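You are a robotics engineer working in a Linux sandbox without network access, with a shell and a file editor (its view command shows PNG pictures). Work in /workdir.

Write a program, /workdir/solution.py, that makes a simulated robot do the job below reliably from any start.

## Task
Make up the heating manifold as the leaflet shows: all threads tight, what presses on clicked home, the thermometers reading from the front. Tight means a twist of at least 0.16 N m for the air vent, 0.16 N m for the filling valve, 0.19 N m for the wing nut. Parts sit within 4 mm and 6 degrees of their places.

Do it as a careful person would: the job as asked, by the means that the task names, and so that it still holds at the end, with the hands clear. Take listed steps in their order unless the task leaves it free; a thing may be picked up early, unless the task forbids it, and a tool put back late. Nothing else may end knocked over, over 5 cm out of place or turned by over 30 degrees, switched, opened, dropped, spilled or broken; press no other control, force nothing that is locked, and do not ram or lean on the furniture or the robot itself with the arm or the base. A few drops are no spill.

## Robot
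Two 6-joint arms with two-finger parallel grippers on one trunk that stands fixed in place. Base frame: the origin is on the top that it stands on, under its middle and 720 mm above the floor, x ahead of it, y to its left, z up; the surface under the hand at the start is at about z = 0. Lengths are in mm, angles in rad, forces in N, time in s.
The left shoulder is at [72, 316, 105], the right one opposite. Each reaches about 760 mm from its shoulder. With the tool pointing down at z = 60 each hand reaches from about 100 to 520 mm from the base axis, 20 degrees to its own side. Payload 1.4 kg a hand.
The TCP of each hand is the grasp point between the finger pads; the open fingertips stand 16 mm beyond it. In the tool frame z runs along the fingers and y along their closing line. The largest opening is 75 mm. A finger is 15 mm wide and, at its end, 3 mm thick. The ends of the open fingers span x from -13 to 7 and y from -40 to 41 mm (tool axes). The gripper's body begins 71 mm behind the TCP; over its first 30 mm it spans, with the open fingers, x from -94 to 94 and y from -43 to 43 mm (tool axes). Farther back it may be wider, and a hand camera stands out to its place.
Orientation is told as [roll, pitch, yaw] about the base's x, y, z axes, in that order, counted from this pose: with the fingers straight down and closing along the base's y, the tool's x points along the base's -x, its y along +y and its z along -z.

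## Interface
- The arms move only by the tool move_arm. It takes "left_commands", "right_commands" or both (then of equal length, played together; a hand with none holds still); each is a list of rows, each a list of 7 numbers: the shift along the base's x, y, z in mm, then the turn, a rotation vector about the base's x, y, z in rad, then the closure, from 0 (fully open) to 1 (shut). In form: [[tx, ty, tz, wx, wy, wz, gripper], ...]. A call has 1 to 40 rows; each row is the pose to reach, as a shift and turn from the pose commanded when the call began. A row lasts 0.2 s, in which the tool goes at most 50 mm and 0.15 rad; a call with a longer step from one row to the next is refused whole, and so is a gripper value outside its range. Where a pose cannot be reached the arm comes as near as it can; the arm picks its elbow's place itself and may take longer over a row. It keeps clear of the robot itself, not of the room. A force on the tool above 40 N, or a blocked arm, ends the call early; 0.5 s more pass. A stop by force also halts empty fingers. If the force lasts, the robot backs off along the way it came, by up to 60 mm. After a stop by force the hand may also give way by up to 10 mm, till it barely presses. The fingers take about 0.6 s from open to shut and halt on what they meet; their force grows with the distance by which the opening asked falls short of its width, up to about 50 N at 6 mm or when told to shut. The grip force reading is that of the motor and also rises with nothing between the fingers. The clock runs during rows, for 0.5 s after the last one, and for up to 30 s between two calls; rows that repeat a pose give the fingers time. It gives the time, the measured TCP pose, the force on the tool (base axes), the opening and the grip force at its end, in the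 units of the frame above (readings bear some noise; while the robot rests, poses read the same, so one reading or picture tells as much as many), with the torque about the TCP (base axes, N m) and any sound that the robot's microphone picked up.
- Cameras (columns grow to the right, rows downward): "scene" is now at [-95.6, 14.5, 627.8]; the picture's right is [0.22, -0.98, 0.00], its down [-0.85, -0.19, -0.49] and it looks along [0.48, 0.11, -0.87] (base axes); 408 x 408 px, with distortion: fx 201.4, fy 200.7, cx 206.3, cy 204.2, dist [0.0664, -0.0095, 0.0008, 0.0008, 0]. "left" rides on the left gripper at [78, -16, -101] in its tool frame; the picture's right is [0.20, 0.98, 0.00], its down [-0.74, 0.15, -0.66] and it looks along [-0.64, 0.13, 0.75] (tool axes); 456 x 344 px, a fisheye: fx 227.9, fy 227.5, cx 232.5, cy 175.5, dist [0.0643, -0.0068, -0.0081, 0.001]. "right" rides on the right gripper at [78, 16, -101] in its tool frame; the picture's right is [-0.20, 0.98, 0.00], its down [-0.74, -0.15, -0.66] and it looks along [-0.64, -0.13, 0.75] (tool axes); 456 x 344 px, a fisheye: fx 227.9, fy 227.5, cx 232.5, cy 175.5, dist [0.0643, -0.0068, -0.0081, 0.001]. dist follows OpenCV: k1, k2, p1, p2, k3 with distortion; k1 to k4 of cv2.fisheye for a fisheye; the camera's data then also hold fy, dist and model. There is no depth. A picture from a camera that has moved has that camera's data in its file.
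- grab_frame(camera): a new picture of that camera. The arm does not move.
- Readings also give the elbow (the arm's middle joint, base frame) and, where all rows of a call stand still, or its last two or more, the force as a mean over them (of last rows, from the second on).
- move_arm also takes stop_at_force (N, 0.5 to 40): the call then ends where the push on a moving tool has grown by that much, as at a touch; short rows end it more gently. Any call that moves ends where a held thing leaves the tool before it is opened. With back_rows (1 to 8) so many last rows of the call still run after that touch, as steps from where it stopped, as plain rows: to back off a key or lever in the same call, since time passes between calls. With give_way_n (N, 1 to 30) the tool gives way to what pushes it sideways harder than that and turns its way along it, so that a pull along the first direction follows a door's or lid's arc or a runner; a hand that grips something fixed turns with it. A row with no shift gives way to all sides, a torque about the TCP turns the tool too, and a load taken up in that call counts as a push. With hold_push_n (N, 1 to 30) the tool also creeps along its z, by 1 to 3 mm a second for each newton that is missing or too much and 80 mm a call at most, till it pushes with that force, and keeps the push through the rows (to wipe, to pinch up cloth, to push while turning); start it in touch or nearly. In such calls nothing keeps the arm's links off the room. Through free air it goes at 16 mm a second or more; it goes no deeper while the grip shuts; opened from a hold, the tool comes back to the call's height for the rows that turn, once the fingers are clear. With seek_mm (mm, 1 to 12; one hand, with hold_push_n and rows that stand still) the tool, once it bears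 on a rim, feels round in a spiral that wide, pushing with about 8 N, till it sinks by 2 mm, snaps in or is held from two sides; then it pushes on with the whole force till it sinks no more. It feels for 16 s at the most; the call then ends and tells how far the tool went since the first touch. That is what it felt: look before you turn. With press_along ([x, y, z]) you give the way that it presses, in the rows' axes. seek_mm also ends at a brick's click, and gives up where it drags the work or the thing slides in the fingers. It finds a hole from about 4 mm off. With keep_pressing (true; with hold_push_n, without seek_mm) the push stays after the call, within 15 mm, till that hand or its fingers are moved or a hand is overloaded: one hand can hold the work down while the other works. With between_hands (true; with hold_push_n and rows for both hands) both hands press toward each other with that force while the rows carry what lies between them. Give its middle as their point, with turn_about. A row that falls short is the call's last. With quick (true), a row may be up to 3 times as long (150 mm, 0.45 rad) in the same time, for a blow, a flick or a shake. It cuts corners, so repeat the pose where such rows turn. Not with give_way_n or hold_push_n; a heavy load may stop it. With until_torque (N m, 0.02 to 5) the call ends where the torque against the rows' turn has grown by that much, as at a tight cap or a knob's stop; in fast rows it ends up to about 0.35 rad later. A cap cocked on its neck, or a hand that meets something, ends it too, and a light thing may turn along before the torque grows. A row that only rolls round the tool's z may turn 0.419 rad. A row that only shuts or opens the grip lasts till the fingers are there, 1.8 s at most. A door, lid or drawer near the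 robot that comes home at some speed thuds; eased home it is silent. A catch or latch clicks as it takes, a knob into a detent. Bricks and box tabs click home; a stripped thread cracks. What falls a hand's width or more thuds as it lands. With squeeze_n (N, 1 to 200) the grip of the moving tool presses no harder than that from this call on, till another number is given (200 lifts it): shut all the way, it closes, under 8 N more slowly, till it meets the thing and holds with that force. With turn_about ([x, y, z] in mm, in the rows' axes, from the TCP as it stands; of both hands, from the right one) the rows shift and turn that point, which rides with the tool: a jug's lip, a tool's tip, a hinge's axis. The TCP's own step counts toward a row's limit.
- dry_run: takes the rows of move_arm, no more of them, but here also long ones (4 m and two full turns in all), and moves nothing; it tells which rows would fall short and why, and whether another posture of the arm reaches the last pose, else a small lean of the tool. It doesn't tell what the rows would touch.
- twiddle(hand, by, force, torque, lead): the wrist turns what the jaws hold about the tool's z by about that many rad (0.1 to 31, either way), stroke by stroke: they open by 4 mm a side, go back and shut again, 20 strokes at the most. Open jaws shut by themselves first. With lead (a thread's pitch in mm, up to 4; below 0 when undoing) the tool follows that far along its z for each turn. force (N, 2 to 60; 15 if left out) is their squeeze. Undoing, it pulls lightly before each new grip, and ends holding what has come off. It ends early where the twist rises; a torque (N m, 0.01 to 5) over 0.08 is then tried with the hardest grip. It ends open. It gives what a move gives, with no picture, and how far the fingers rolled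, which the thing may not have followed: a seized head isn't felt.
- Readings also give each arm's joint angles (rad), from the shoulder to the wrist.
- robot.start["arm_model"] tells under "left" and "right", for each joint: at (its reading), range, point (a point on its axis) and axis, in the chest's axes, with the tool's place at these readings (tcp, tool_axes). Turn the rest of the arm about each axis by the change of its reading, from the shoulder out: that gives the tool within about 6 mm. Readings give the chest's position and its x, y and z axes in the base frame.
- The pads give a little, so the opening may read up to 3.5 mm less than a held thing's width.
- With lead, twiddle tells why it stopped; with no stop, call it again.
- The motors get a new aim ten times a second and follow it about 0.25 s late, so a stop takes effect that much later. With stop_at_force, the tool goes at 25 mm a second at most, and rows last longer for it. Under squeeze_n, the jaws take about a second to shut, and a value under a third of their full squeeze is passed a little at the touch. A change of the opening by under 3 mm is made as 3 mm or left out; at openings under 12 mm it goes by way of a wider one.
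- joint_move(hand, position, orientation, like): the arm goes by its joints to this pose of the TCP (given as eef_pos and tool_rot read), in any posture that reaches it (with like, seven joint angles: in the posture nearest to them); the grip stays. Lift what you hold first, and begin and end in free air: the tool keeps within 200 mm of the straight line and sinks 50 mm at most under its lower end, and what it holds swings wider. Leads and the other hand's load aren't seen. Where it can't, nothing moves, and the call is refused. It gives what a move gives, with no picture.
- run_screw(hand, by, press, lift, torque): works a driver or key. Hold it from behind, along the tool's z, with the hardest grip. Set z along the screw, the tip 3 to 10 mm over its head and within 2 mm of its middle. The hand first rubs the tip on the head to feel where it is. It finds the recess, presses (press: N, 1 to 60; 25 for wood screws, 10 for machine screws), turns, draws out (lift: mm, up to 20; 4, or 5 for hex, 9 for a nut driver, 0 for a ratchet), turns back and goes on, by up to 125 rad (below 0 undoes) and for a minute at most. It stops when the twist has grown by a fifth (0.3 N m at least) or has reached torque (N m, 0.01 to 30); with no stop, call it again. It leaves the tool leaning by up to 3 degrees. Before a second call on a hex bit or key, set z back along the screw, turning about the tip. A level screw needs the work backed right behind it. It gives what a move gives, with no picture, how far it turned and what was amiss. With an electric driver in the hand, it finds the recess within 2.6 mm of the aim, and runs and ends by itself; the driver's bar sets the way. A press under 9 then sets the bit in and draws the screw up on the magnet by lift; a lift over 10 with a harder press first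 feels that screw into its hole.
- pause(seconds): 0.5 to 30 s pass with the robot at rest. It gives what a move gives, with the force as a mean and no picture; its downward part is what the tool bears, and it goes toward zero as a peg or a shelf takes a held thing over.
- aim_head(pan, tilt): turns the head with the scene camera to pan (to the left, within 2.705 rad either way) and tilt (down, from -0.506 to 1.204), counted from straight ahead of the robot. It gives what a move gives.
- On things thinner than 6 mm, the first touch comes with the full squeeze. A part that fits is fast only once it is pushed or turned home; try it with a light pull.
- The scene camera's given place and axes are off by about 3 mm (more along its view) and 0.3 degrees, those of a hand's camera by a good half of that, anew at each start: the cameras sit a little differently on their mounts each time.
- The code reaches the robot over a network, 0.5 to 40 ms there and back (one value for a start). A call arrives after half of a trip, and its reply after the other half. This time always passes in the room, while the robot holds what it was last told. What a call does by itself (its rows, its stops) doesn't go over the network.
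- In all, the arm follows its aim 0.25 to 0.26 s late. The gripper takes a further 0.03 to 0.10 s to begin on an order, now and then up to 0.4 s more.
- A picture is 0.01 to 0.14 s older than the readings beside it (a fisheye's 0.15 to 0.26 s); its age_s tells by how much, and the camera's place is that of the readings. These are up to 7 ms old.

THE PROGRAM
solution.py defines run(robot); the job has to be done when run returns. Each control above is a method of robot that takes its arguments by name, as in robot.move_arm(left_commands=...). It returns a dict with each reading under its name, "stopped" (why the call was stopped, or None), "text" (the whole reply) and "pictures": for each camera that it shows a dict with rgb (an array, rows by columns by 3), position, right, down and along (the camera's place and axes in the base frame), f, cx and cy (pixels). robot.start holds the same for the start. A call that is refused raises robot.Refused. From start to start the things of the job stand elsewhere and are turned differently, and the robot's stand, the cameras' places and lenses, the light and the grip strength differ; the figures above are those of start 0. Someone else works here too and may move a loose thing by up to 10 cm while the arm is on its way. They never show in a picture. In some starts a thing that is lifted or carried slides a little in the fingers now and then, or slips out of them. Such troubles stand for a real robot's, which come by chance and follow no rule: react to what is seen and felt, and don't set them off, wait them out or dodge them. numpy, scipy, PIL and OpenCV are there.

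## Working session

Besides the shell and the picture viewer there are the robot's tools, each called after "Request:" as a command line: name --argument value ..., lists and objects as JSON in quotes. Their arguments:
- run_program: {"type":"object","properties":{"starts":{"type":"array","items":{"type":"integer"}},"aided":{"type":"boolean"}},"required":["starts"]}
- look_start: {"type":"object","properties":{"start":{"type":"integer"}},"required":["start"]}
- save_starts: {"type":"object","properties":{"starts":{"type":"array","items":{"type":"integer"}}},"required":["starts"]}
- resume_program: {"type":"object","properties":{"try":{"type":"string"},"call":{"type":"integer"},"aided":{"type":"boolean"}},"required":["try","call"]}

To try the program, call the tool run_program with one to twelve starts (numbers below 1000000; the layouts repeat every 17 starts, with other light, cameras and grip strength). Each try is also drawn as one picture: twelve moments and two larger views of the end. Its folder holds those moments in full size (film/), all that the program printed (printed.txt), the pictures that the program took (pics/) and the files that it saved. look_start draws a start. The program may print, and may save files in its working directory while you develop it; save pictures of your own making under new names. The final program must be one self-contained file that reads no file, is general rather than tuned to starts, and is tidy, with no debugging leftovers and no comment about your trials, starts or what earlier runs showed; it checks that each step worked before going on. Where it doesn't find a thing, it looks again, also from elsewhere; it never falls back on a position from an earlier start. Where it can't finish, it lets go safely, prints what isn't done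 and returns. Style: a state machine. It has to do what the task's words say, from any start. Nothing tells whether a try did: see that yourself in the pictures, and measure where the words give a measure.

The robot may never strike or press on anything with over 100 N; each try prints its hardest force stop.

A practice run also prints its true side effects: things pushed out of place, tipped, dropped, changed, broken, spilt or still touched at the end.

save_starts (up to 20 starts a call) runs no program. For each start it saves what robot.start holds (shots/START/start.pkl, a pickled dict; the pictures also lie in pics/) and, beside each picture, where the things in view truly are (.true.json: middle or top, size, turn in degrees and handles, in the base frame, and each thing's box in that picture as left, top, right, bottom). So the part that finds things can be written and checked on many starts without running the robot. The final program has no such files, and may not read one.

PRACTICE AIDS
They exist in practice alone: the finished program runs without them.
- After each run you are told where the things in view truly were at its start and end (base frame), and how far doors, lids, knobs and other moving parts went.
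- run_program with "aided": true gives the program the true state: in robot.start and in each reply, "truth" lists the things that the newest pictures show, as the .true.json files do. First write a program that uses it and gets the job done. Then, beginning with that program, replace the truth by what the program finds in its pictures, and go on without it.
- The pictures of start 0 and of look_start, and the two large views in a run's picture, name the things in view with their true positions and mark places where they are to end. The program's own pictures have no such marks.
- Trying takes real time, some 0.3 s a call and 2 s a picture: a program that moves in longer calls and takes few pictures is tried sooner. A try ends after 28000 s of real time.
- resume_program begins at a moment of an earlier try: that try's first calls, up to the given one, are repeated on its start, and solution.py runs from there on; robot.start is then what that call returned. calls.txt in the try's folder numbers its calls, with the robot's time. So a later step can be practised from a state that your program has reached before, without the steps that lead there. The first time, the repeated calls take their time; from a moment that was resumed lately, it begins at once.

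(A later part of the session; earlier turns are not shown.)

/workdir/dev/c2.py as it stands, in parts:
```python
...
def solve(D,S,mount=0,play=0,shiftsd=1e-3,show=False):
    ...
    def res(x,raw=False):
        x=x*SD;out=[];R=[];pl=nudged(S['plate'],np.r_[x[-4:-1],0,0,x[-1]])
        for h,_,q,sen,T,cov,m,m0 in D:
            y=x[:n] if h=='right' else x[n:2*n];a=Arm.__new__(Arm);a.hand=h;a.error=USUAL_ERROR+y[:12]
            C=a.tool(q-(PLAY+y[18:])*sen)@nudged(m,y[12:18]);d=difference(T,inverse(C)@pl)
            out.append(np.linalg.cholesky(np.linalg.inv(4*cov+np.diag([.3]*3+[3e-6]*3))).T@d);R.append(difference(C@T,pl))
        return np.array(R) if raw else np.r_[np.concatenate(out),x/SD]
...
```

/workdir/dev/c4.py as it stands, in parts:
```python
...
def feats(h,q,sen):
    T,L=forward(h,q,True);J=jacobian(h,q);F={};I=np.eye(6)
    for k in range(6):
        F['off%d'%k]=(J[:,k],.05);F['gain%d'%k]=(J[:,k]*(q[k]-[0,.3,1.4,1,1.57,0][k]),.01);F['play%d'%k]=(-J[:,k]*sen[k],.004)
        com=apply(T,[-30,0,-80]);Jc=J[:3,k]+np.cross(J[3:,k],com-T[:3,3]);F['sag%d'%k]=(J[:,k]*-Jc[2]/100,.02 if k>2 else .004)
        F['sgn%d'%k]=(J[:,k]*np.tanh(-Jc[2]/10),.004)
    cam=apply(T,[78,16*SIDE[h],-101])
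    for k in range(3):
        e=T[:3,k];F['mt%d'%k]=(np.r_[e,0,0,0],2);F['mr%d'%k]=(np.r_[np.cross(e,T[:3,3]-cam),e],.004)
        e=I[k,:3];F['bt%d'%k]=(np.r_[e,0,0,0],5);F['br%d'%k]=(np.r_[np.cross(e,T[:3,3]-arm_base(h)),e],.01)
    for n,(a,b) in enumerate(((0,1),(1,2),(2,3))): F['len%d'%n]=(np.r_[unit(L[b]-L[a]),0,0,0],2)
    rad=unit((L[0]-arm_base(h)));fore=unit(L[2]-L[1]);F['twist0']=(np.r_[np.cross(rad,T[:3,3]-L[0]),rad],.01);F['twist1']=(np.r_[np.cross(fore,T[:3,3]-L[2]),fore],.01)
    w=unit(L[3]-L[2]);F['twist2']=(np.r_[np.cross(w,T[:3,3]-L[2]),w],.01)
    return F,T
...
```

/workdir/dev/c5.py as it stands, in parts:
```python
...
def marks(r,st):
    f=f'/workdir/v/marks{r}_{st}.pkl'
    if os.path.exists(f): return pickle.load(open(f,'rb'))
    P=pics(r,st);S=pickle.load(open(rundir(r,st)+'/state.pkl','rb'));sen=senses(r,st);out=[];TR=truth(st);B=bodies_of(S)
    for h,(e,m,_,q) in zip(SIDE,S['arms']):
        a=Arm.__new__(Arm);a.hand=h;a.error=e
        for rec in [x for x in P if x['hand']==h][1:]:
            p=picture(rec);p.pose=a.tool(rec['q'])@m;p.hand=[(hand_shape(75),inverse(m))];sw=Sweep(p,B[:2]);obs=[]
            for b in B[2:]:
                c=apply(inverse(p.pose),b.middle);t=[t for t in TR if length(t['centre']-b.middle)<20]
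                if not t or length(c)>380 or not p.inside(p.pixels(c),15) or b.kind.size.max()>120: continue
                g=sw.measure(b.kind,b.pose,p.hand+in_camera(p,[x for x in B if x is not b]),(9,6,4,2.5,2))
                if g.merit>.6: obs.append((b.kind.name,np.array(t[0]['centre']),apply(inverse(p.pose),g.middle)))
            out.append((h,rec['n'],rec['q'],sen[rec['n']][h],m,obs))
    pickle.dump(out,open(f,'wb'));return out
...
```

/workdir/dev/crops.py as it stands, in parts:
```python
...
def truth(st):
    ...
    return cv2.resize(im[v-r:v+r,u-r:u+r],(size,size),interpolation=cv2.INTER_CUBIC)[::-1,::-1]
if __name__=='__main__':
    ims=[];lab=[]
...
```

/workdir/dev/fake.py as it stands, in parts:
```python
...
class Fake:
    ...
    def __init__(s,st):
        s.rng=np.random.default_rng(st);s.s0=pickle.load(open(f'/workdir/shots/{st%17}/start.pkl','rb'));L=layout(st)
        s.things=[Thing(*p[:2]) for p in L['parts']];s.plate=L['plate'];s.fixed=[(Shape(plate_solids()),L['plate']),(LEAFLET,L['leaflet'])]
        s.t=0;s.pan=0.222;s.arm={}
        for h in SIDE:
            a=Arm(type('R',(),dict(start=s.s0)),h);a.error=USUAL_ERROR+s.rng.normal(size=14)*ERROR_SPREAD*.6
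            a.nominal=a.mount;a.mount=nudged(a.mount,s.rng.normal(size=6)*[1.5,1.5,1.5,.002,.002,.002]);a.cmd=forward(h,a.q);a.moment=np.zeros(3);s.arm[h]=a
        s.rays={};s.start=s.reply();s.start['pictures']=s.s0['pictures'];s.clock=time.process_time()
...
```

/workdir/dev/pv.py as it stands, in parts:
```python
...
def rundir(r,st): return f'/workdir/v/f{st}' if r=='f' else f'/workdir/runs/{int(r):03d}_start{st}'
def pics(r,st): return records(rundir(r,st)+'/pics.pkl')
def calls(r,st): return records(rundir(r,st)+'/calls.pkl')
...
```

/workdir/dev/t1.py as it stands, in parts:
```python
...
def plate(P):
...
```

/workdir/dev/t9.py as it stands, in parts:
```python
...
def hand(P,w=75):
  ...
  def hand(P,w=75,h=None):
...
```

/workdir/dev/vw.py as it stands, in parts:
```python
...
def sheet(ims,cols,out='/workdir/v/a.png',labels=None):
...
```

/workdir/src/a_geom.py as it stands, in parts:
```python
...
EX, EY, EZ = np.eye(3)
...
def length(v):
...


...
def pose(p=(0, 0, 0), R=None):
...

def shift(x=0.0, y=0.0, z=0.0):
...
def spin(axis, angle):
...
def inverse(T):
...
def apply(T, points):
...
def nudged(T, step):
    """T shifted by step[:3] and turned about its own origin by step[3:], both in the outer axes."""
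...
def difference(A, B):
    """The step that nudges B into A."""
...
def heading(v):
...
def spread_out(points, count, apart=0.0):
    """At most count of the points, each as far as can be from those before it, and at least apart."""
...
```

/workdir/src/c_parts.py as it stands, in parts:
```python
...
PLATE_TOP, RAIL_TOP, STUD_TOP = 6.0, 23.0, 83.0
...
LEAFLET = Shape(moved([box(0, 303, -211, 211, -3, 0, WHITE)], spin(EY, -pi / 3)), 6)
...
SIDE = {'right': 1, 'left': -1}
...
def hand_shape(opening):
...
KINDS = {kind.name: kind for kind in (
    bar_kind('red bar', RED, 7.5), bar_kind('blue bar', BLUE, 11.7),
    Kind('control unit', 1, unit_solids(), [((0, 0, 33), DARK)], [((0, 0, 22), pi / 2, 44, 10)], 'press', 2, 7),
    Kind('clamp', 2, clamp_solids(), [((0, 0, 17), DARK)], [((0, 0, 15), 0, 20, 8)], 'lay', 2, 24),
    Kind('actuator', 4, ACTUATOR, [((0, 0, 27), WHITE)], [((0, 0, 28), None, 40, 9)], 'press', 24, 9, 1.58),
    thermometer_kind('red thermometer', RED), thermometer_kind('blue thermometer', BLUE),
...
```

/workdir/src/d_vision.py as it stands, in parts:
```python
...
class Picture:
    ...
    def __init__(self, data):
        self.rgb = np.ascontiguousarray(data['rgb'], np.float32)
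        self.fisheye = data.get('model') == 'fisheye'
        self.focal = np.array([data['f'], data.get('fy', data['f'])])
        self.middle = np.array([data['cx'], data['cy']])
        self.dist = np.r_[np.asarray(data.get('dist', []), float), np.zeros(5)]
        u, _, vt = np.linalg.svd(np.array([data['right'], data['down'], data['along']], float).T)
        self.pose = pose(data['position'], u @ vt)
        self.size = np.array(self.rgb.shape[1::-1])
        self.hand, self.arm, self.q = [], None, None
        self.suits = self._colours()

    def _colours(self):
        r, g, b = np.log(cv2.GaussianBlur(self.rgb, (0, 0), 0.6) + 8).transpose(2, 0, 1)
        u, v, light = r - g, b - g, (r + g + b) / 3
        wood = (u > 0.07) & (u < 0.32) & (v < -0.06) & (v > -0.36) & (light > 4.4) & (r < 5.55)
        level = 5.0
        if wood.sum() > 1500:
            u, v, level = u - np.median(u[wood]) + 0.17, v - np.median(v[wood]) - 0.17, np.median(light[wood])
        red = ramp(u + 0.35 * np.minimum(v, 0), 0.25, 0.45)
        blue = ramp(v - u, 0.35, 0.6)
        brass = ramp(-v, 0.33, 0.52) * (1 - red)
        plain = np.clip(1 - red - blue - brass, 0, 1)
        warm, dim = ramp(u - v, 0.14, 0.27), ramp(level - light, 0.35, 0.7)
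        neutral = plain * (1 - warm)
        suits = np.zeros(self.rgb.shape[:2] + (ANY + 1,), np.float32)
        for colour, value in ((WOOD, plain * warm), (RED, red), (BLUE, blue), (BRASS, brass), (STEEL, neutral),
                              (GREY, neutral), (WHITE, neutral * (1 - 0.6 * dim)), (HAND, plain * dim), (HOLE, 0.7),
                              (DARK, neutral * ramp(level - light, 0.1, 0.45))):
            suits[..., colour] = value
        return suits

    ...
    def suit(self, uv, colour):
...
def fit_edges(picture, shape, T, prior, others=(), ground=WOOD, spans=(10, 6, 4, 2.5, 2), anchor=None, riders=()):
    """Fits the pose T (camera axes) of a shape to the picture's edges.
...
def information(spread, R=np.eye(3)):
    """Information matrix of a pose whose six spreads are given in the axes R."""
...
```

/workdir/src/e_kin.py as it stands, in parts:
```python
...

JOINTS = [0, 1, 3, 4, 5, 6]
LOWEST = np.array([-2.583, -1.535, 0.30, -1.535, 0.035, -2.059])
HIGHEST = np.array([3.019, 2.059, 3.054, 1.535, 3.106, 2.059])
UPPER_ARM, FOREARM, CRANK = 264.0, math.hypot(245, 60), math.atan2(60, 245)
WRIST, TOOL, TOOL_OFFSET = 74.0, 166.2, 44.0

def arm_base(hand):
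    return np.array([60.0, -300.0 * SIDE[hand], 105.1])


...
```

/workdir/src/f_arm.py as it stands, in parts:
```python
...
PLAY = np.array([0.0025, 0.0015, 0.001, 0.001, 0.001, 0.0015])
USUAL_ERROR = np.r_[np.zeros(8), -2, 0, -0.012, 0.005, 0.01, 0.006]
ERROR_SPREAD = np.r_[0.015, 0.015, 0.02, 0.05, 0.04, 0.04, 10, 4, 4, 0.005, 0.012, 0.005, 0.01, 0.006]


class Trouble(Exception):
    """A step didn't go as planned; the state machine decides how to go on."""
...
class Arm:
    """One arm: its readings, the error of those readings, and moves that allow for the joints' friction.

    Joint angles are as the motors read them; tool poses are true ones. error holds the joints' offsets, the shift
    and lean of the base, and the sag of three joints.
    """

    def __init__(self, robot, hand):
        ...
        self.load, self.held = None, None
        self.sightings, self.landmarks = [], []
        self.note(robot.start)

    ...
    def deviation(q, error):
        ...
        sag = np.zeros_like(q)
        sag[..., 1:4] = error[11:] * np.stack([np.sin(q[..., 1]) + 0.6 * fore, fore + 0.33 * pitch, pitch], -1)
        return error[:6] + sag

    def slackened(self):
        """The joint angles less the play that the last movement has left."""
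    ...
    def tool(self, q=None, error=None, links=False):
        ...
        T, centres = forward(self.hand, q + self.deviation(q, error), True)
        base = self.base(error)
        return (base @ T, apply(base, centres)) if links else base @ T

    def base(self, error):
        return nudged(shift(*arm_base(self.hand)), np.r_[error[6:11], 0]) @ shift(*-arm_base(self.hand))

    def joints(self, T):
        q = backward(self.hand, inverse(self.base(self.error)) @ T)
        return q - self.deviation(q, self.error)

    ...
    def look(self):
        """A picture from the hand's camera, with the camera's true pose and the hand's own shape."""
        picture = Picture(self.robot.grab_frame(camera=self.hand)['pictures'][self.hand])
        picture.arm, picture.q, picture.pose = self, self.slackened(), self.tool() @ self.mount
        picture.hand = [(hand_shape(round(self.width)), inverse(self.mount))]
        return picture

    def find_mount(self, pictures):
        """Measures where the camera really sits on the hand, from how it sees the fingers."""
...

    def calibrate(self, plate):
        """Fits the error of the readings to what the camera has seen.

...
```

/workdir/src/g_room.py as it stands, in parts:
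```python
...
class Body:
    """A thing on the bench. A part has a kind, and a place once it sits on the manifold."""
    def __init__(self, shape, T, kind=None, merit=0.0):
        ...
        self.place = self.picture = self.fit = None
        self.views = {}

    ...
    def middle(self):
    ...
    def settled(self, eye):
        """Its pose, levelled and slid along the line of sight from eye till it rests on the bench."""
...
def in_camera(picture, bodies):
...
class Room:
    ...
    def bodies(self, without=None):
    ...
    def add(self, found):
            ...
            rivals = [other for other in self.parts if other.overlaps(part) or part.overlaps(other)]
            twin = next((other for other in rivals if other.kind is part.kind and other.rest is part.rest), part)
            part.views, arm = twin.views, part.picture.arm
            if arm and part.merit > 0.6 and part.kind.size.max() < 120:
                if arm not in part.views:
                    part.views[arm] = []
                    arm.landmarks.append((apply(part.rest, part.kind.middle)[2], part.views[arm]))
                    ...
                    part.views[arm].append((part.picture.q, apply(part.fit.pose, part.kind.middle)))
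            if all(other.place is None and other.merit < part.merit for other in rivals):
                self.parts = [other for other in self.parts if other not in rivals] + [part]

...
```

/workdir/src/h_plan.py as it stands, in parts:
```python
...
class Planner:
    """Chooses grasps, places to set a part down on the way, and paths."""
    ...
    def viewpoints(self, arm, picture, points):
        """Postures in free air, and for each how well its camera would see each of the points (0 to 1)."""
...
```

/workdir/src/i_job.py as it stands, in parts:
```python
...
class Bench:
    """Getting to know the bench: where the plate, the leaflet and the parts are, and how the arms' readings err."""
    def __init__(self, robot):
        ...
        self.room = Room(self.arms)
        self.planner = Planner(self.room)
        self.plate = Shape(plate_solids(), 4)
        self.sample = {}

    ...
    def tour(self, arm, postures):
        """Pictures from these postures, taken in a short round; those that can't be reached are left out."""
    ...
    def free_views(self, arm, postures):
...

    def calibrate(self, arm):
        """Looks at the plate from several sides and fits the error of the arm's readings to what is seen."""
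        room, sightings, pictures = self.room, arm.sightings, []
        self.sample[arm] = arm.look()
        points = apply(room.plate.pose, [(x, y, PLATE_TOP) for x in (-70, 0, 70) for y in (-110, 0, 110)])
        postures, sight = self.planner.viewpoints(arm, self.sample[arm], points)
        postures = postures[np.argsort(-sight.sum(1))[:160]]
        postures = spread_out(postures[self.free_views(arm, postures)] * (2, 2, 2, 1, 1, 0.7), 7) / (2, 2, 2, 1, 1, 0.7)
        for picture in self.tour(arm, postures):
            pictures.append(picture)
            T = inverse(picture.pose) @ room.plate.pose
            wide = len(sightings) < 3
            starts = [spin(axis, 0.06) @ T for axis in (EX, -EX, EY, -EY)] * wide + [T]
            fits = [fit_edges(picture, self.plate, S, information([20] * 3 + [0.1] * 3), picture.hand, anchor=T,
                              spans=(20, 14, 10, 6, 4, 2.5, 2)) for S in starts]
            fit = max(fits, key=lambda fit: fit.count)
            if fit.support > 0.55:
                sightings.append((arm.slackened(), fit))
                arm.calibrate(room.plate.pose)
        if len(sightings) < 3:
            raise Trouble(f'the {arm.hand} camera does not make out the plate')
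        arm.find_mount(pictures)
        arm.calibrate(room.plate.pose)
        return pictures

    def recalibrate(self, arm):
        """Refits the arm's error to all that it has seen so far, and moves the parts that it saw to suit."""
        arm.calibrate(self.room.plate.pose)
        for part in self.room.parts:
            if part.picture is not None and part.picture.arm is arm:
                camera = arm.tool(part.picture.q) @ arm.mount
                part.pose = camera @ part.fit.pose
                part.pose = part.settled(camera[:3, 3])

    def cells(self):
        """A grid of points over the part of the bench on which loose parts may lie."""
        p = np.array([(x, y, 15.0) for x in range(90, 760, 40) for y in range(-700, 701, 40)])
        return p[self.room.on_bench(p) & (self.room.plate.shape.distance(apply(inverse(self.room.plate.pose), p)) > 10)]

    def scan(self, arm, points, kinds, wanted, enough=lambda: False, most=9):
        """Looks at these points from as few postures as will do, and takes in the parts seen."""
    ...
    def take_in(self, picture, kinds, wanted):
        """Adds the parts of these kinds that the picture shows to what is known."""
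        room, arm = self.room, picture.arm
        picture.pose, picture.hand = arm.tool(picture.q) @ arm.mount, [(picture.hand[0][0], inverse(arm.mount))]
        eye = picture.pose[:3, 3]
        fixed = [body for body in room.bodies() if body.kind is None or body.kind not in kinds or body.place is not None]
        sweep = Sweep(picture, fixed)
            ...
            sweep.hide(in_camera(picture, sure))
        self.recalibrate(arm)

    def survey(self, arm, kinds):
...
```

```bash
cd /workdir && cat > dev/ev.py <<'E'
from pv import *
from crops import truth
def report(r,st):
    S=pickle.load(open(rundir(r,st)+'/state.pkl','rb'));TR=truth(st);e=[];low=[]
    for n,T,m,_,_ in S['parts']:
        c=apply(T,KINDS[n].middle);t=min(TR,key=lambda t:length(t['centre']-c))
        if length(t['centre']-c)<25: e.append((c-t['centre'])[:2])
        if m<.6: low.append('%s %.2f'%(n,m))
    e=np.array(e);print(st,len(S['parts']),len(e),'mean',e.mean(0).round(1),'sd',e.std(0).round(1),'max',np.abs(e-e.mean(0)).max().round(1),low)
    return S
if __name__=='__main__':
    for st in sys.argv[2:]: report(sys.argv[1],int(st))
E
python3 dev/ev.py 11 3 10; grep cal runs/011_*/log.txt | cut -c30-200; tail -22 runs/011_start3/log.txt | cut -c16-; python3 - <<'E'
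import sys;sys.path.insert(0,'/workdir/dev')
from pv import *
L=[x for st in (3,10) for x in pickle.load(open(rundir(11,st)+'/steps.pkl','rb'))]
im=np.full((3*260,6*230,3),255,np.uint8)
for mode,q,d,a,b in L:
    for k in range(6):
        x=k*230+10+int(abs(d[k])*4500);y=mode*260+240-int(b[k]*(np.sign(d[k]) or 1)*6000)
        cv2.circle(im,(x,y),3,(255,0,0) if d[k]>0 else (0,0,255),-1)
for m in range(3):
  for k in range(6):
    for t in range(5): cv2.line(im,(k*230+10+t*45,m*260+60),(k*230+10+t*45,m*260+240),(200,200,200));cv2.line(im,(k*230+10,m*260+240-t*60),(k*230+200,m*260+240-t*60),(200,200,200))
sheet([im],1)
print('late creep',np.abs([b-a for m,q,d,a,b in L]).max(0),'idle',[np.percentile([abs(b[k]) for m,q,d,a,b in L if d[k]==0],[50,95,100]) for k in range(6)])
E
```

```text
3 19 15 mean [6.8 0.8] sd [3.  4.1] max 9.0 ['red bar 0.49', 'blue bar 0.55', 'wing nut 0.22']
10 19 15 mean [-0.8  0.4] sd [6.5 4.7] max 15.8 ['red bar 0.37', 'blue bar 0.43', 'filling valve 0.52', 'wing nut 0.58', 'wing nut 0.49']
30   117  69 cal right [ 0.005  0.003 -0.003 -0.021 -0.008 -0.089 -8.151  0.494  0.632 -0.005 -0.008  0.002 -0.003  0.003] [  76.772   18.031 -101.217] [0.005 0.023 0.02  
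55   221 121 cal left [ -0.002   0.007   0.001  -0.037   0.01    0.01  -11.387   0.782   5.052   0.005  -0.012   0.004   0.007   0.004] [  79.897  -14.668 -101.537] [0.005
7   101  58 cal right [ 0.017  0.008 -0.018 -0.047  0.047 -0.06  -8.537  6.517  3.089 -0.006 -0.006  0.001  0.007  0.006] [  78.89    16.659 -102.741] [0.002 0.018 0.014 0
4   198 110 cal left [ 0.001  0.01  -0.021  0.067 -0.016  0.031 16.91   8.59  -5.128  0.003 -0.01   0.002  0.004  0.008] [ 76.479 -15.105 -99.998] [0.005 0.02  0.019 0.021
3 9 [348.402   3.401  26.71 ] [-0.003  0.016  0.005 -0.013  0.001 -0.002] [0.21, -0.22, 1.11] [0.02, 0.04, 0.02]
4 14 [348.835   3.187  24.546] [-0.002  0.021  0.008 -0.018  0.001 -0.002] [0.17, -0.15, 0.95] [0.04, 0.06, 0.02]
5 19 [348.281   3.093  22.221] [-0.003  0.027  0.011 -0.026  0.    -0.003] [-0.15, 0.3, 4.41] [0.02, 0.08, -0.02]
6 24 [348.187   3.095  21.92 ] [-0.003  0.034  0.021 -0.042  0.    -0.003] [-1.32, 1.09, 8.8] [0.07, 0.07, 0.01]
7 29 [348.19    2.997  21.718] [-0.004  0.04   0.032 -0.06   0.    -0.003] [-1.34, 1.2, 11.6] [0.07, 0.05, -0.02]
8 34 [348.205   3.18   21.351] [-0.003  0.052  0.034 -0.068  0.001 -0.003] [-1.95, 1.82, 14.27] [0.08, 0.1, -0.01]
9 39 [348.117   3.079  21.021] [-0.003  0.061  0.04  -0.082  0.    -0.003] [-2.77, 2.79, 16.45] [0.14, 0.14, -0.04]
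0 44 [348.132   2.775  20.762] [-0.004  0.071  0.045 -0.093  0.    -0.003] [-3.05, 3.6, 18.71] [0.12, 0.16, 0.02]
1 49 [348.044   2.769  20.52 ] [-0.004  0.082  0.049 -0.105 -0.    -0.003] [-4.05, 4.07, 20.81] [0.14, 0.15, 0.02]
2 54 [348.151   3.041  20.161] [-0.002  0.094  0.05  -0.113  0.002 -0.004] [-4.7, 4.93, 22.71] [0.13, 0.15, 0.0]
3 59 [348.072   3.322  19.494] [-0.002  0.107  0.049 -0.12   0.002 -0.003] [-5.55, 5.52, 25.29] [0.18, 0.18, 0.0]
8 4 [347.046   3.262  27.268] [-0.004  0.005  0.005 -0.015  0.001 -0.004] [0.71, -0.73, 0.78] [0.03, 0.06, -0.01]
9 9 [347.391   2.661  24.861] [-0.005  0.011  0.005 -0.014 -0.    -0.003] [0.23, -0.56, 0.76] [0.02, 0.03, -0.02]
0 14 [348.421   1.749  23.25 ] [-0.005  0.017  0.01  -0.017 -0.    -0.004] [0.03, -0.1, 0.63] [0.03, 0.01, 0.05]
1 19 [348.049   2.624  21.272] [-0.003  0.024  0.012 -0.028  0.002 -0.003] [-0.27, 0.5, 4.6] [0.04, 0.05, -0.03]
2 24 [347.76    2.239  20.962] [-0.004  0.031  0.023 -0.045  0.002 -0.004] [-0.56, 1.55, 8.51] [0.06, 0.07, -0.01]
3 29 [347.371   1.938  20.366] [-0.004  0.038  0.031 -0.061  0.004 -0.003] [-0.74, 3.04, 12.38] [0.11, 0.11, 0.0]
4 34 [346.992   1.629  20.018] [-0.004  0.049  0.034 -0.071  0.007 -0.004] [-1.08, 4.28, 14.32] [0.09, 0.11, 0.02]
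5 39 [346.815   1.687  19.55 ] [-0.001  0.063  0.032 -0.075  0.013 -0.004] [-1.85, 5.37, 16.48] [0.08, 0.12, -0.06]
6 44 [346.725   1.762  19.232] [ 0.     0.073  0.036 -0.086  0.017 -0.003] [-2.28, 5.9, 18.33] [0.13, 0.14, -0.04]
7 49 [346.938   2.013  18.895] [ 0.004  0.086  0.037 -0.094  0.023 -0.003] [-2.71, 6.95, 20.5] [0.07, 0.17, -0.03]
8 54 [347.028   2.041  18.657] [ 0.004  0.097  0.041 -0.106  0.025 -0.003] [-3.21, 8.4, 22.71] [0.1, 0.21, -0.03]
late creep [0.002 0.004 0.012 0.005 0.002 0.002] idle [array([0.001, 0.002, 0.003]), array([0.001, 0.002, 0.004]), array([0.001, 0.006, 0.016]), array([0.001, 0.003, 0.005]), array([0.001, 0.002, 0.003]), array([0.001, 0.002, 0.003])]
```

View /workdir/v/a.png

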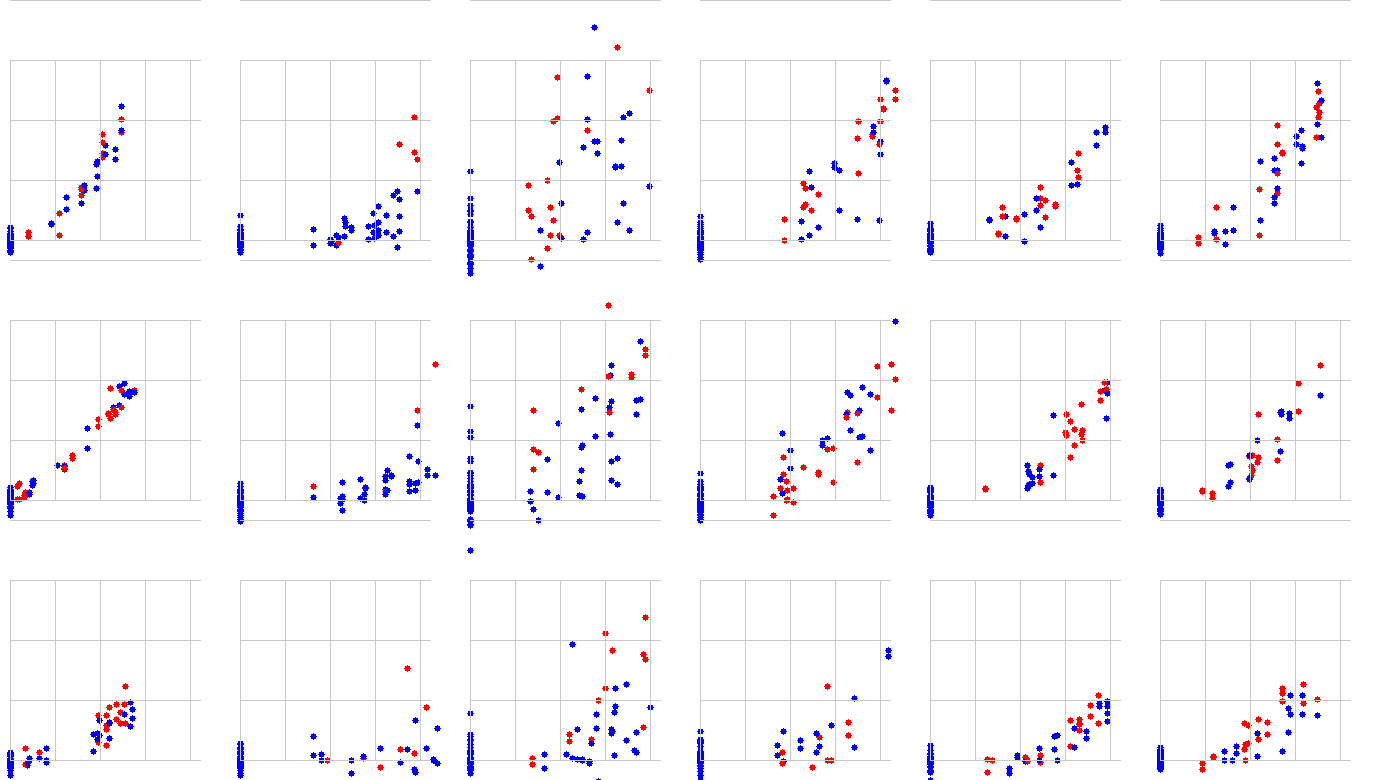

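```bash
cd /workdir
sed -i 's/a.tool(q-(PLAY+y\[18:\])\*sen)/a.tool(q)/' dev/c2.py; sed -i "s/F\['play%d'%k\]=(-J\[:,k\]\*sen\[k\],.004)/F['play%d'%k]=(-J[:,k]*sen[k],.002)/" dev/c4.py
python3 dev/c6.py 11:3 11:10 | cut -c1-230 | sed -n '5,16p'; python3 - <<'E'
import sys;sys.path.insert(0,'/workdir/dev')
from ev import *
for st in (3,10):
  S=report(11,st);print(S['plate'][:3,3],heading(S['plate'][:3,0]));TR=truth(st)
  for n,T,m,_,_ in S['parts']:
    c=apply(T,KINDS[n].middle);t=min(TR,key=lambda t:length(t['centre']-c))
    if st==10: print(n,round(m,2),c.round(),(c-t['centre']).round(1))
E
```

```text
['sag', 'play', 'mt', 'mr'] ['bt0', 'br1', 'bt2'] 1.0 [1.34 1.26 1.26 0.27 0.47 0.18] marks [2.33 1.78]
['sag', 'play', 'mt', 'mr'] ['bt0', 'br1', 'bt2'] 0 [0.98 0.73 0.89 0.2  0.3  0.17] marks [6.13 4.53]
['sag', 'play', 'mt', 'mr'] ['bt', 'br'] 1.0 [1.02 0.76 0.75 0.22 0.26 0.18] marks [0.83 0.91]
['sag', 'play', 'mt', 'mr'] ['bt', 'br'] 0 [0.97 0.7  0.86 0.21 0.28 0.17] marks [3.   3.26]
play0 0.6 sag0 -0.0 play1 0.1 sag1 4.3 play2 -1.6 sag2 2.6 play3 -0.5 sag3 4.5 play4 1.3 sag4 9.5 play5 -1.1 sag5 13.1 bt0 5.0 br1 -17.3 bt2 -5.9 plate [401.2  -2.1  -1.2] 18.4
     off0 38.7 off1 -16.9 off2 7.1 off3 -38.9 off4 49.7 off5 -57.9 mt0 -0.7 mr0 2.4 mt1 -0.5 mr1 -1.6 mt2 -8.8 mr2 -0.2
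     off0 -14.2 off1 15.3 off2 -38.9 off3 67.0 off4 -17.0 off5 34.9 mt0 0.2 mr0 0.8 mt1 0.8 mr1 3.5 mt2 1.5 mr2 -0.6
play0 -0.0 sag0 0.0 play1 0.1 sag1 3.5 play2 -0.7 sag2 -1.2 play3 0.2 sag3 7.2 play4 1.7 sag4 9.3 play5 0.0 sag5 18.9 bt0 -5.3 br1 -20.3 bt2 -0.8 plate [ 399.  -150.9   -1.5] -0.7
     off0 4.5 off1 2.6 off2 4.3 off3 -21.8 off4 -4.0 off5 -83.4 mt0 -0.1 mr0 -1.3 mt1 -0.5 mr1 -4.7 mt2 1.0 mr2 -0.3
     off0 5.0 off1 -5.9 off2 16.9 off3 -33.8 off4 8.7 off5 11.9 mt0 -0.1 mr0 -0.3 mt1 -0.1 mr1 -2.7 mt2 0.3 mr2 -0.0
['mt', 'mr'] ['bt0', 'br1', 'bt2', 'sag', 'play'] 1 [1.6  1.12 2.08 0.28 0.38 0.19] marks [2.91 2.2 ]
['mt', 'mr'] ['bt0', 'br1', 'bt2', 'sag', 'play'] 0 [1.12 0.74 0.97 0.18 0.28 0.19] marks [7.18 5.11]
3 19 15 mean [6.8 0.8] sd [3.  4.1] max 9.0 ['red bar 0.49', 'blue bar 0.55', 'wing nut 0.22']
[405.      4.096   0.   ] -0.001576989132524675
10 19 15 mean [-0.8  0.4] sd [6.5 4.7] max 15.8 ['red bar 0.37', 'blue bar 0.43', 'filling valve 0.52', 'wing nut 0.58', 'wing nut 0.49']
[ 398.066 -148.962    0.   ] 0.004776685156949479
red bar 0.37 [195. 215.  26.] [-16.6   8.   -0.2]
blue bar 0.43 [ 256. -376.   26.] [ 9.8 -9.9 -0.1]
control unit 0.75 [416. 277.  16.] [-4.9  1.8 -0.5]
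clamp 0.88 [ 492. -411.    9.] [-0.2 -0.7 -0.5]
clamp 0.87 [ 167. -385.    9.] [-1.  -2.3 -0.5]
actuator 0.91 [ 363. -399.   20.] [ 0.8 -1.1  0.3]
actuator 0.8 [ 345. -630.   20.] [ 0.1 -5.5  0.3]
actuator 0.79 [ 392. -490.   20.] [ 2.1 -1.9  0.3]
actuator 0.71 [ 557. -346.   20.] [-1.7 -1.8  0.3]
red thermometer 0.96 [491.  97.  13.] [-2.7  6.6  0.1]
blue thermometer 0.69 [411.  81.  13.] [ 24.1 -69.5 -14.9]
air vent 0.65 [563.  98.  17.] [68.7  7.6  3.8]
filling valve 0.52 [490. 263.  15.] [ 69.2 -11.8  -2. ]
flow meter 0.98 [327.  59.  28.] [-3.6 -0.   0.1]
flow meter 0.96 [337. 142.  28.] [-2.2  5.8  0.1]
flow meter 0.95 [353. 326.  28.] [-3.5  3.9  0.1]
flow meter 0.88 [385. 156.  28.] [-2.3  5.2  0.1]
wing nut 0.58 [ 676. -569.    9.] [14.2 -2.3 -0.5]
wing nut 0.49 [758. 203.   9.] [263.6 113.3  -4.5]
```

```bash
cd /workdir && python3 - <<'E'
f='src/f_arm.py';s=open(f).read()
s=s.replace("""USUAL_ERROR = np.r_[np.zeros(8), -2, 0, -0.012, 0.005, 0.01, 0.006]
ERROR_SPREAD = np.r_[0.015, 0.015, 0.02, 0.05, 0.04, 0.04, 10, 4, 4, 0.005, 0.012, 0.005, 0.01, 0.006]
""","""USUAL_ERROR = np.r_[np.zeros(6), 0, 0, -4, 0, -0.018, 0, 0.005, 0.008, 0.008]
ERROR_SPREAD = np.r_[0.012, 0.015, 0.02, 0.05, 0.035, 0.05, 10, 10, 4, 0.01, 0.008, 0.012, 0.004, 0.008, 0.006]
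""")
s=s.replace("sag[..., 1:4] = error[11:] *","sag[..., 1:4] = error[12:] *")
s=s.replace("""the shift
    and lean of the base, and the sag of three joints.""","""the shift
    and turn of the trunk, and the sag of three joints.""")
s=s.replace("""        base = self.base(error)
        return (base @ T, apply(base, centres)) if links else base @ T

    def base(self, error):
        return nudged(shift(*arm_base(self.hand)), np.r_[error[6:11], 0]) @ shift(*-arm_base(self.hand))
""","""        trunk = self.trunk(error)
        return (trunk @ T, apply(trunk, centres)) if links else trunk @ T

    @staticmethod
    def trunk(error):
        return nudged(shift(z=CHEST), error[6:12]) @ shift(z=-CHEST)
""").replace("inverse(self.base(self.error))","inverse(self.trunk(self.error))")
s=s.replace("        self.sightings, self.landmarks = [], []\n","")
i=s.index("    def calibrate(self, plate):")
s=s[:i]+'''
class Calibration:
    """Fits the errors of both arms' readings to what their cameras have seen.

    sightings are (picture, Fit) of the plate. landmarks are parts at rest, each with the height of its middle and a
    list of (picture, ray); the rays must meet at that height. The arms share all errors but the joints' offsets.
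    """

    def __init__(self, arms):
        self.arms, self.sightings, self.landmarks = arms, [], []
        self.usual, self.spread = (np.r_[v[:6], v] for v in (USUAL_ERROR, ERROR_SPREAD))
        self.errors = self.usual.copy()

    def share(self, arm, errors):
        first = 6 * self.arms.index(arm)
        return np.r_[errors[first:first + 6], errors[12:]]

    def solve(self, plate):
        steps = self.spread * 1e-3
        for _ in range(3):
            @functools.lru_cache(None)
            def cameras(view):
                return np.array([view.arm.tool(view.q, self.share(view.arm, self.errors + step))
                                 for step in (0, *np.diag(steps))]) @ view.arm.mount

            terms = []
            for view, fit in self.sightings:
                seen = inverse(cameras(view)) @ plate
                J = np.array([difference(T, seen[0]) for T in seen[1:]]).T / steps
                spread = 4 * fit.cov + J[:, :12] @ J[:, :12].T * 0.0015 ** 2 + np.diag([0.2] * 3 + [6e-6] * 3)
                terms.append((J, difference(fit.pose, seen[0]), np.linalg.inv(spread)))
            for height, views in self.landmarks:
                T = np.array([cameras(view) for view, _ in views])
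                rays = np.einsum('neij,nj->nei', T[..., :3, :3], np.array([ray for _, ray in views]))
                p = (T[..., :3, 3] + rays * (height - T[..., 2:3, 3]) / rays[..., 2:])[..., :2]
                for spot in p - p.mean(0):
                    terms.append(((spot[1:] - spot[0]).T / steps, -spot[0], np.eye(2) / 1.3 ** 2))
            matrix = np.diag(1 / self.spread ** 2)
            vector = matrix @ (self.usual - self.errors)
            for J, miss, weight in terms:
                weight = weight / max(1.0, math.sqrt(miss @ weight @ miss / len(miss)) / 2)
                matrix, vector = matrix + J.T @ weight @ J, vector + J.T @ weight @ miss
            self.errors = self.errors + np.linalg.solve(matrix, vector)
        for arm in self.arms:
            arm.error = self.share(arm, self.errors)
'''
open(f,'w').write(s)
f='src/e_kin.py';s=open(f).read()
s=s.replace("WRIST, TOOL, TOOL_OFFSET = 74.0, 166.2, 44.0","WRIST, TOOL, TOOL_OFFSET, CHEST = 74.0, 166.2, 44.0, 105.1").replace("-300.0 * SIDE[hand], 105.1]","-300.0 * SIDE[hand], CHEST]").replace("JOINTS = [0, 1, 3, 4, 5, 6]\n","")
open(f,'w').write(s)
f='src/g_room.py';s=open(f).read()
i=s.index("            twin = next(");j=s.index("            if all(other.place is None")
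s=s[:i]+"""            twin = next((other for other in rivals if other.kind is part.kind and other.rest is part.rest), part)
            part.views = twin.views
            if part.merit > 0.6 and part.kind.size.max() < 120 and all(view is not part.picture for view, _ in part.views):
                part.views.append((part.picture, apply(part.fit.pose, part.kind.middle)))
"""+s[j:]
s=s.replace("self.views = {}","self.views = []")
open(f,'w').write(s)
f='src/i_job.py';s=open(f).read()
s=s.replace("        self.planner = Planner(self.room)\n","        self.planner, self.calibration = Planner(self.room), Calibration(self.arms)\n")
i=s.index("    def calibrate(self, arm):");j=s.index("    def cells(self):")
s=s[:i]+'''    def calibrate(self, arm):
        """Looks at the plate from several sides and fits the error of the arm's readings to what is seen."""
        room, pictures, found = self.room, [], 0
        self.sample[arm] = arm.look()
        points = apply(room.plate.pose, [(x, y, PLATE_TOP) for x in (-70, 0, 70) for y in (-110, 0, 110)])
        postures, sight = self.planner.viewpoints(arm, self.sample[arm], points)
        postures = postures[np.argsort(-sight.sum(1))[:160]]
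        weights = np.array([2, 2, 2, 1, 1, 0.7])
        for picture in self.tour(arm, spread_out(postures[self.free_views(arm, postures)] * weights, 7) / weights):
            pictures.append(picture)
            found += self.sight_plate(picture, wide=found < 3)
        if found < 3:
            raise Trouble(f'the {arm.hand} camera does not make out the plate')
        arm.find_mount(pictures)
        self.recalibrate()
        return pictures

    def sight_plate(self, picture, wide):
        """Adds a sighting of the plate to the calibration; wide allows for a camera pose that is still rough."""
        room = self.room
        picture.update()
        T = inverse(picture.pose) @ room.plate.pose
        starts = [spin(axis, 0.06) @ T for axis in (EX, -EX, EY, -EY)] * wide + [T]
        others = picture.hand + in_camera(picture, room.bodies(room.plate)) * (not wide)
        fits = [fit_edges(picture, self.plate, S, information([20] * 3 + [0.1] * 3), others, anchor=T,
                          spans=(20, 14, 10, 6, 4, 2.5, 2)) for S in starts]
        fit = max(fits, key=lambda fit: fit.count)
        if fit.support < 0.7 or fit.count < 120:
            return False
        self.calibration.sightings.append((picture, fit))
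        self.recalibrate()
        return True

    def recalibrate(self):
        """Refits the arms' errors to all that they have seen so far, and moves the parts to suit."""
        self.calibration.landmarks = [(apply(part.rest, part.kind.middle)[2], part.views)
                                      for part in self.room.parts if len(part.views) > 1]
        self.calibration.solve(self.room.plate.pose)
        for part in self.room.parts:
            if part.picture.arm is not None:
                part.picture.update()
                part.pose = part.picture.pose @ part.fit.pose
                part.pose = part.settled(part.picture.pose[:3, 3])

'''+s[j:]
s=s.replace("""        room, arm = self.room, picture.arm
        picture.pose, picture.hand = arm.tool(picture.q) @ arm.mount, [(picture.hand[0][0], inverse(arm.mount))]
        eye = picture.pose[:3, 3]
""","""        picture.update()
        room, eye = self.room, picture.pose[:3, 3]
""").replace("        self.recalibrate(arm)\n","        self.recalibrate()\n")
open(f,'w').write(s)
f='src/d_vision.py';s=open(f).read()
s=s.replace("""    def _colours(self):""",'''    def update(self):
        """For a hand's camera: takes its true pose, and that of the hand before it, from what is known of the arm."""
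        self.pose = self.arm.tool(self.q) @ self.arm.mount
        self.hand = [(hand_shape(round(self.opening)), inverse(self.arm.mount))]

    def _colours(self):''').replace("self.hand, self.arm, self.q = [], None, None","self.hand, self.arm, self.q, self.opening = [], None, None, None")
open(f,'w').write(s)
f='src/f_arm.py';s=open(f).read()
s=s.replace("""        picture.arm, picture.q, picture.pose = self, self.slackened(), self.tool() @ self.mount
        picture.hand = [(hand_shape(round(self.width)), inverse(self.mount))]
""","""        picture.arm, picture.q, picture.opening = self, self.slackened(), self.width
        picture.update()
""")
open(f,'w').write(s)
f='dev/fake.py';s=open(f).read()
s=s.replace("a.error=USUAL_ERROR+s.rng.normal(size=14)*ERROR_SPREAD*.6","a.error=USUAL_ERROR+np.r_[s.rng.normal(size=6),np.random.default_rng(st).normal(size=9)]*ERROR_SPREAD*.6")
open(f,'w').write(s)
E
cat > dev/replay.py <<'E'
"""replays the survey pictures of a run through the present code"""
from ev import *
def replay(r,st,verbose=False):
    P=pics(r,st);S=pickle.load(open(rundir(r,st)+'/state.pkl','rb'));s0=pickle.load(open(f'/workdir/shots/{st%17}/start.pkl','rb'))
    b=Bench(type('R',(),dict(start=s0)));b.room.plate=Body(b.plate,S['plate']);b.room.leaflet=Body(LEAFLET,S['leaflet']);C=calls(r,st)
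    for arm in b.arms:
        R=[x for x in P if x['hand']==arm.hand];arm.mount=R[0]['mount'];cal=[x for x in R[1:] if np.allclose(x['mount'],arm.mount)];L=[]
        for x in R[1:]:
            p=picture(x);p.arm,p.q,p.opening=arm,x['q'],x['width'];p.n=x['n'];L.append(p)
        found=0
        for p in L[:len(cal)]: found+=b.sight_plate(p,found<3)
        arm.find_mount(L[:len(cal)]);b.recalibrate()
        for p in L: b.take_in(p,list(KINDS.values()),b.room.on_bench)
    TR=truth(st);e=[];print(st,found,b.calibration.errors)
    for p in sorted(b.room.parts,key=lambda p:(p.kind.name,-p.merit)):
        t=min(TR,key=lambda t:length(t['centre']-p.middle));d=p.middle-t['centre']
        if length(d)<25 and p.merit>.25: e.append(np.r_[t['centre'][:2],d[:2]])
        if verbose or p.merit<.65 and p.merit>.2: print('   ',p.kind.name,'%.2f'%p.merit,p.middle.round(),d.round(1)[:2],len(p.views),p.picture.n,round(length(p.fit.pose[:3,3])))
    e=np.array(e);A=np.zeros((len(e),2,3));A[:,0,0]=A[:,1,1]=1;A[:,0,2]=-e[:,1];A[:,1,2]=e[:,0];res=e[:,2:]-A@np.linalg.lstsq(A.reshape(-1,3),e[:,2:].ravel(),rcond=None)[0]
    print('   n',len(e),'rms',res.std(0).round(1),'max',np.abs(res).max().round(1));return b
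if __name__=='__main__':
    for a in sys.argv[1:]: r,st=a.split(':');replay(r,int(st))
E
export OMP_NUM_THREADS=1 OPENBLAS_NUM_THREADS=1; (python3 dev/replay.py 11:3 10:0 10:4 > v/o1.txt 2>&1 &  python3 dev/replay.py 11:10 10:11 > v/o2.txt 2>&1; wait); cat v/o1.txt v/o2.txt
```

```text
3 7 [ 0.054  0.006 -0.023 -0.035  0.05  -0.064 -0.041  0.014 -0.012  0.058 -0.013  0.031  3.556 11.071 -2.355 -0.    -0.009 -0.041  0.003  0.004  0.008]
    blue bar 0.55 [ 166. -192.   26.] [10.3 -7.8] 0 51 419
    blue thermometer 0.52 [531. 300.  13.] [ 2.2 99.3] 0 85 359
    clamp 0.38 [713. 629.   9.] [259.8 249.7] 0 97 428
    clamp 0.32 [409. 596.   9.] [-43.9 217. ] 0 100 456
    clamp 0.26 [727. 440.   9.] [274.3  60.6] 0 73 456
    red bar 0.49 [215. 226.  26.] [10.9 -5.5] 0 91 345
   n 15 rms [2.4 3.7] max 8.7
0 7 [ 0.008  0.021 -0.025  0.018  0.001 -0.016 -0.02   0.007 -0.007  0.034  0.002  0.029  3.324  4.03   0.049 -0.004 -0.01  -0.008  0.003  0.013  0.01 ]
    actuator 0.54 [ 326. -413.   20.] [1.8 3.4] 0 56 379
    actuator 0.51 [ 555. -417.   20.] [-2.2  3.5] 0 41 368
    blue bar 0.61 [113.  14.  26.] [4.3 1. ] 0 38 344
    blue bar 0.20 [ -60. -168.   26.] [-168.7 -181.5] 0 53 540
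    clamp 0.32 [662. 677.   9.] [ 85.9 302.2] 0 105 396
    clamp 0.27 [709. 565.   9.] [133.2 190.1] 0 108 407
    red bar 0.51 [209. 428.  26.] [ 6.9 -3.9] 0 87 429
   n 16 rms [3.  3.7] max 8.2
4 5 [ 0.017  0.012 -0.004  0.04   0.015 -0.013 -0.     0.038 -0.043  0.11   0.054  0.006 13.796  1.701 -6.224 -0.007 -0.019 -0.011 -0.001 -0.001  0.005]
    actuator 0.65 [ 379. -661.   20.] [ 0.5 -6.3] 1 53 331
    clamp 0.50 [ 574. -477.    9.] [ 5.6 -4. ] 0 53 295
    filling valve 0.58 [442. 228.  15.] [ 68.7 -11.9] 0 112 299
    red bar 0.48 [233. 107.  26.] [-6.5 11.2] 0 74 308
    wing nut 0.58 [ 466. -634.    9.] [87.5 20.8] 0 53 293
    wing nut 0.29 [741. 236.   9.] [146.3  23.2] 0 97 384
    wing nut 0.23 [ 148. -297.    9.] [-11.1 -25.3] 0 38 367
    wing nut 0.21 [736. 193.   9.] [140.5 -20.1] 0 115 308
   n 16 rms [3.3 6. ] max 12.2
10 7 [ -0.002   0.009   0.01   -0.036  -0.009  -0.092   0.002   0.014   0.003  -0.032   0.012   0.01  -10.168   0.657   2.586   0.     -0.013   0.004   0.002  -0.      0.006]
    air vent 0.63 [562.  98.  17.] [68.1  7.7] 1 79 359
    blue bar 0.43 [ 255. -377.   26.] [  9.5 -10.6] 0 32 406
    clamp 0.34 [162. 483.   9.] [-194.4  160.9] 0 109 249
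    filling valve 0.55 [490. 266.  15.] [69.  -9.3] 0 100 264
    red bar 0.38 [196. 215.  26.] [-16.1   7.7] 0 76 325
    wing nut 0.51 [ 671. -569.    9.] [ 8.8 -1.6] 0 54 429
    wing nut 0.27 [740. 228.   9.] [246.  137.5] 0 97 408
    wing nut 0.22 [732. 197.  11.] [238.  107.3] 0 97 411
   n 15 rms [4.4 4.3] max 11.4
11 7 [ -0.014   0.018  -0.013  -0.032  -0.011  -0.024   0.016   0.014  -0.002  -0.063   0.049   0.06  -11.48   -2.822   3.312   0.     -0.009   0.013   0.001   0.006   0.015]
    actuator 0.29 [ 709. -434.   20.] [ 1.4 -2.6] 0 57 302
    blue bar 0.52 [ 257. -365.   26.] [  9.  -11.1] 0 51 312
    clamp 0.29 [ 406. -620.    9.] [ 4.9 -7.2] 0 45 369
    red bar 0.60 [204.  56.  26.] [-8.7  8.4] 0 109 293
    wing nut 0.27 [736. 195.  11.] [168.2  20.1] 0 103 417
   n 16 rms [3.5 4.8] max 11.4
```

```bash
cd /workdir && sed -i "s/if length(d)<25 and p.merit>.25:/if length(d)<25 and p.merit>.25 and 'bar' not in p.kind.name:/" dev/replay.py && export OMP_NUM_THREADS=1 OPENBLAS_NUM_THREADS=1; (python3 -c "
import sys;sys.path.insert(0,'dev')
from replay import *
replay(11,3,True)" > v/o1.txt 2>&1 &  python3 dev/replay.py 11:10 10:4 | grep rms > v/o2.txt 2>&1; wait); awk '$0!~/ 0\.[12]/' v/o1.txt; cat v/o2.txt; python3 - <<'E'
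import sys;sys.path.insert(0,'/workdir/dev')
from pv import *
P=pics(11,10);R=[x for x in P if x['hand']=='right'];print([x['n'] for x in R]);R=R[-8:]
sheet([picture(x).rgb.astype(np.uint8)[::-1,::-1][::1,::1] for x in R[:6]],3,labels=[x['n'] for x in R[:6]])
E
```

```text
3 7 [ 0.054  0.006 -0.023 -0.035  0.05  -0.064 -0.041  0.014 -0.012  0.058 -0.013  0.031  3.556 11.071 -2.355 -0.    -0.009 -0.041  0.003  0.004  0.008]
    actuator 0.78 [ 292. -280.   20.] [5.1 0.5] 1 39 336
    actuator 0.78 [ 532. -388.   20.] [4. 0.] 2 42 293
    actuator 0.69 [ 410. -317.   20.] [3.7 0.9] 2 42 297
    actuator 0.68 [ 386. -508.   20.] [ 6.6 -0.5] 1 36 415
    air vent 0.66 [630. 317.  17.] [101.1 115.5] 3 85 410
    blue bar 0.55 [ 166. -192.   26.] [10.3 -7.8] 0 51 419
    blue thermometer 0.52 [531. 300.  13.] [ 2.2 99.3] 0 85 359
    clamp 0.81 [ 475. -273.    9.] [4.7 1. ] 0 42 302
    clamp 0.65 [ 591. -497.    9.] [3.  0.9] 0 45 303
    clamp 0.38 [713. 629.   9.] [259.8 249.7] 0 97 428
    clamp 0.32 [409. 596.   9.] [-43.9 217. ] 0 100 456
    control unit 0.97 [457. 383.  16.] [4.2 3.7] 4 94 330
    filling valve 0.84 [307. 486.  15.] [-27.8 104.5] 1 85 283
    flow meter 0.97 [339. 389.  12.] [3.9 6.6] 1 85 273
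    flow meter 0.97 [336. 314.  28.] [5.2 4.9] 6 91 461
    flow meter 0.96 [433. 292.  28.] [3.9 3.1] 4 94 298
    flow meter 0.95 [304. 198.  28.] [3.5 5.3] 5 67 371
    red bar 0.49 [215. 226.  26.] [10.9 -5.5] 0 91 345
    red thermometer 0.92 [535. 205.  13.] [5.5 4.1] 4 73 269
    wing nut 0.87 [ 416. -218.    9.] [7.1 1.5] 2 29 321
   n 13 rms [1.2 2.2] max 4.1
   n 13 rms [2.4 2.7] max 7.7
   n 14 rms [2.2 4.6] max 9.2
[20, 23, 26, 29, 32, 36, 39, 42, 45, 48, 51, 54, 57, 60, 63, 66, 69]
```

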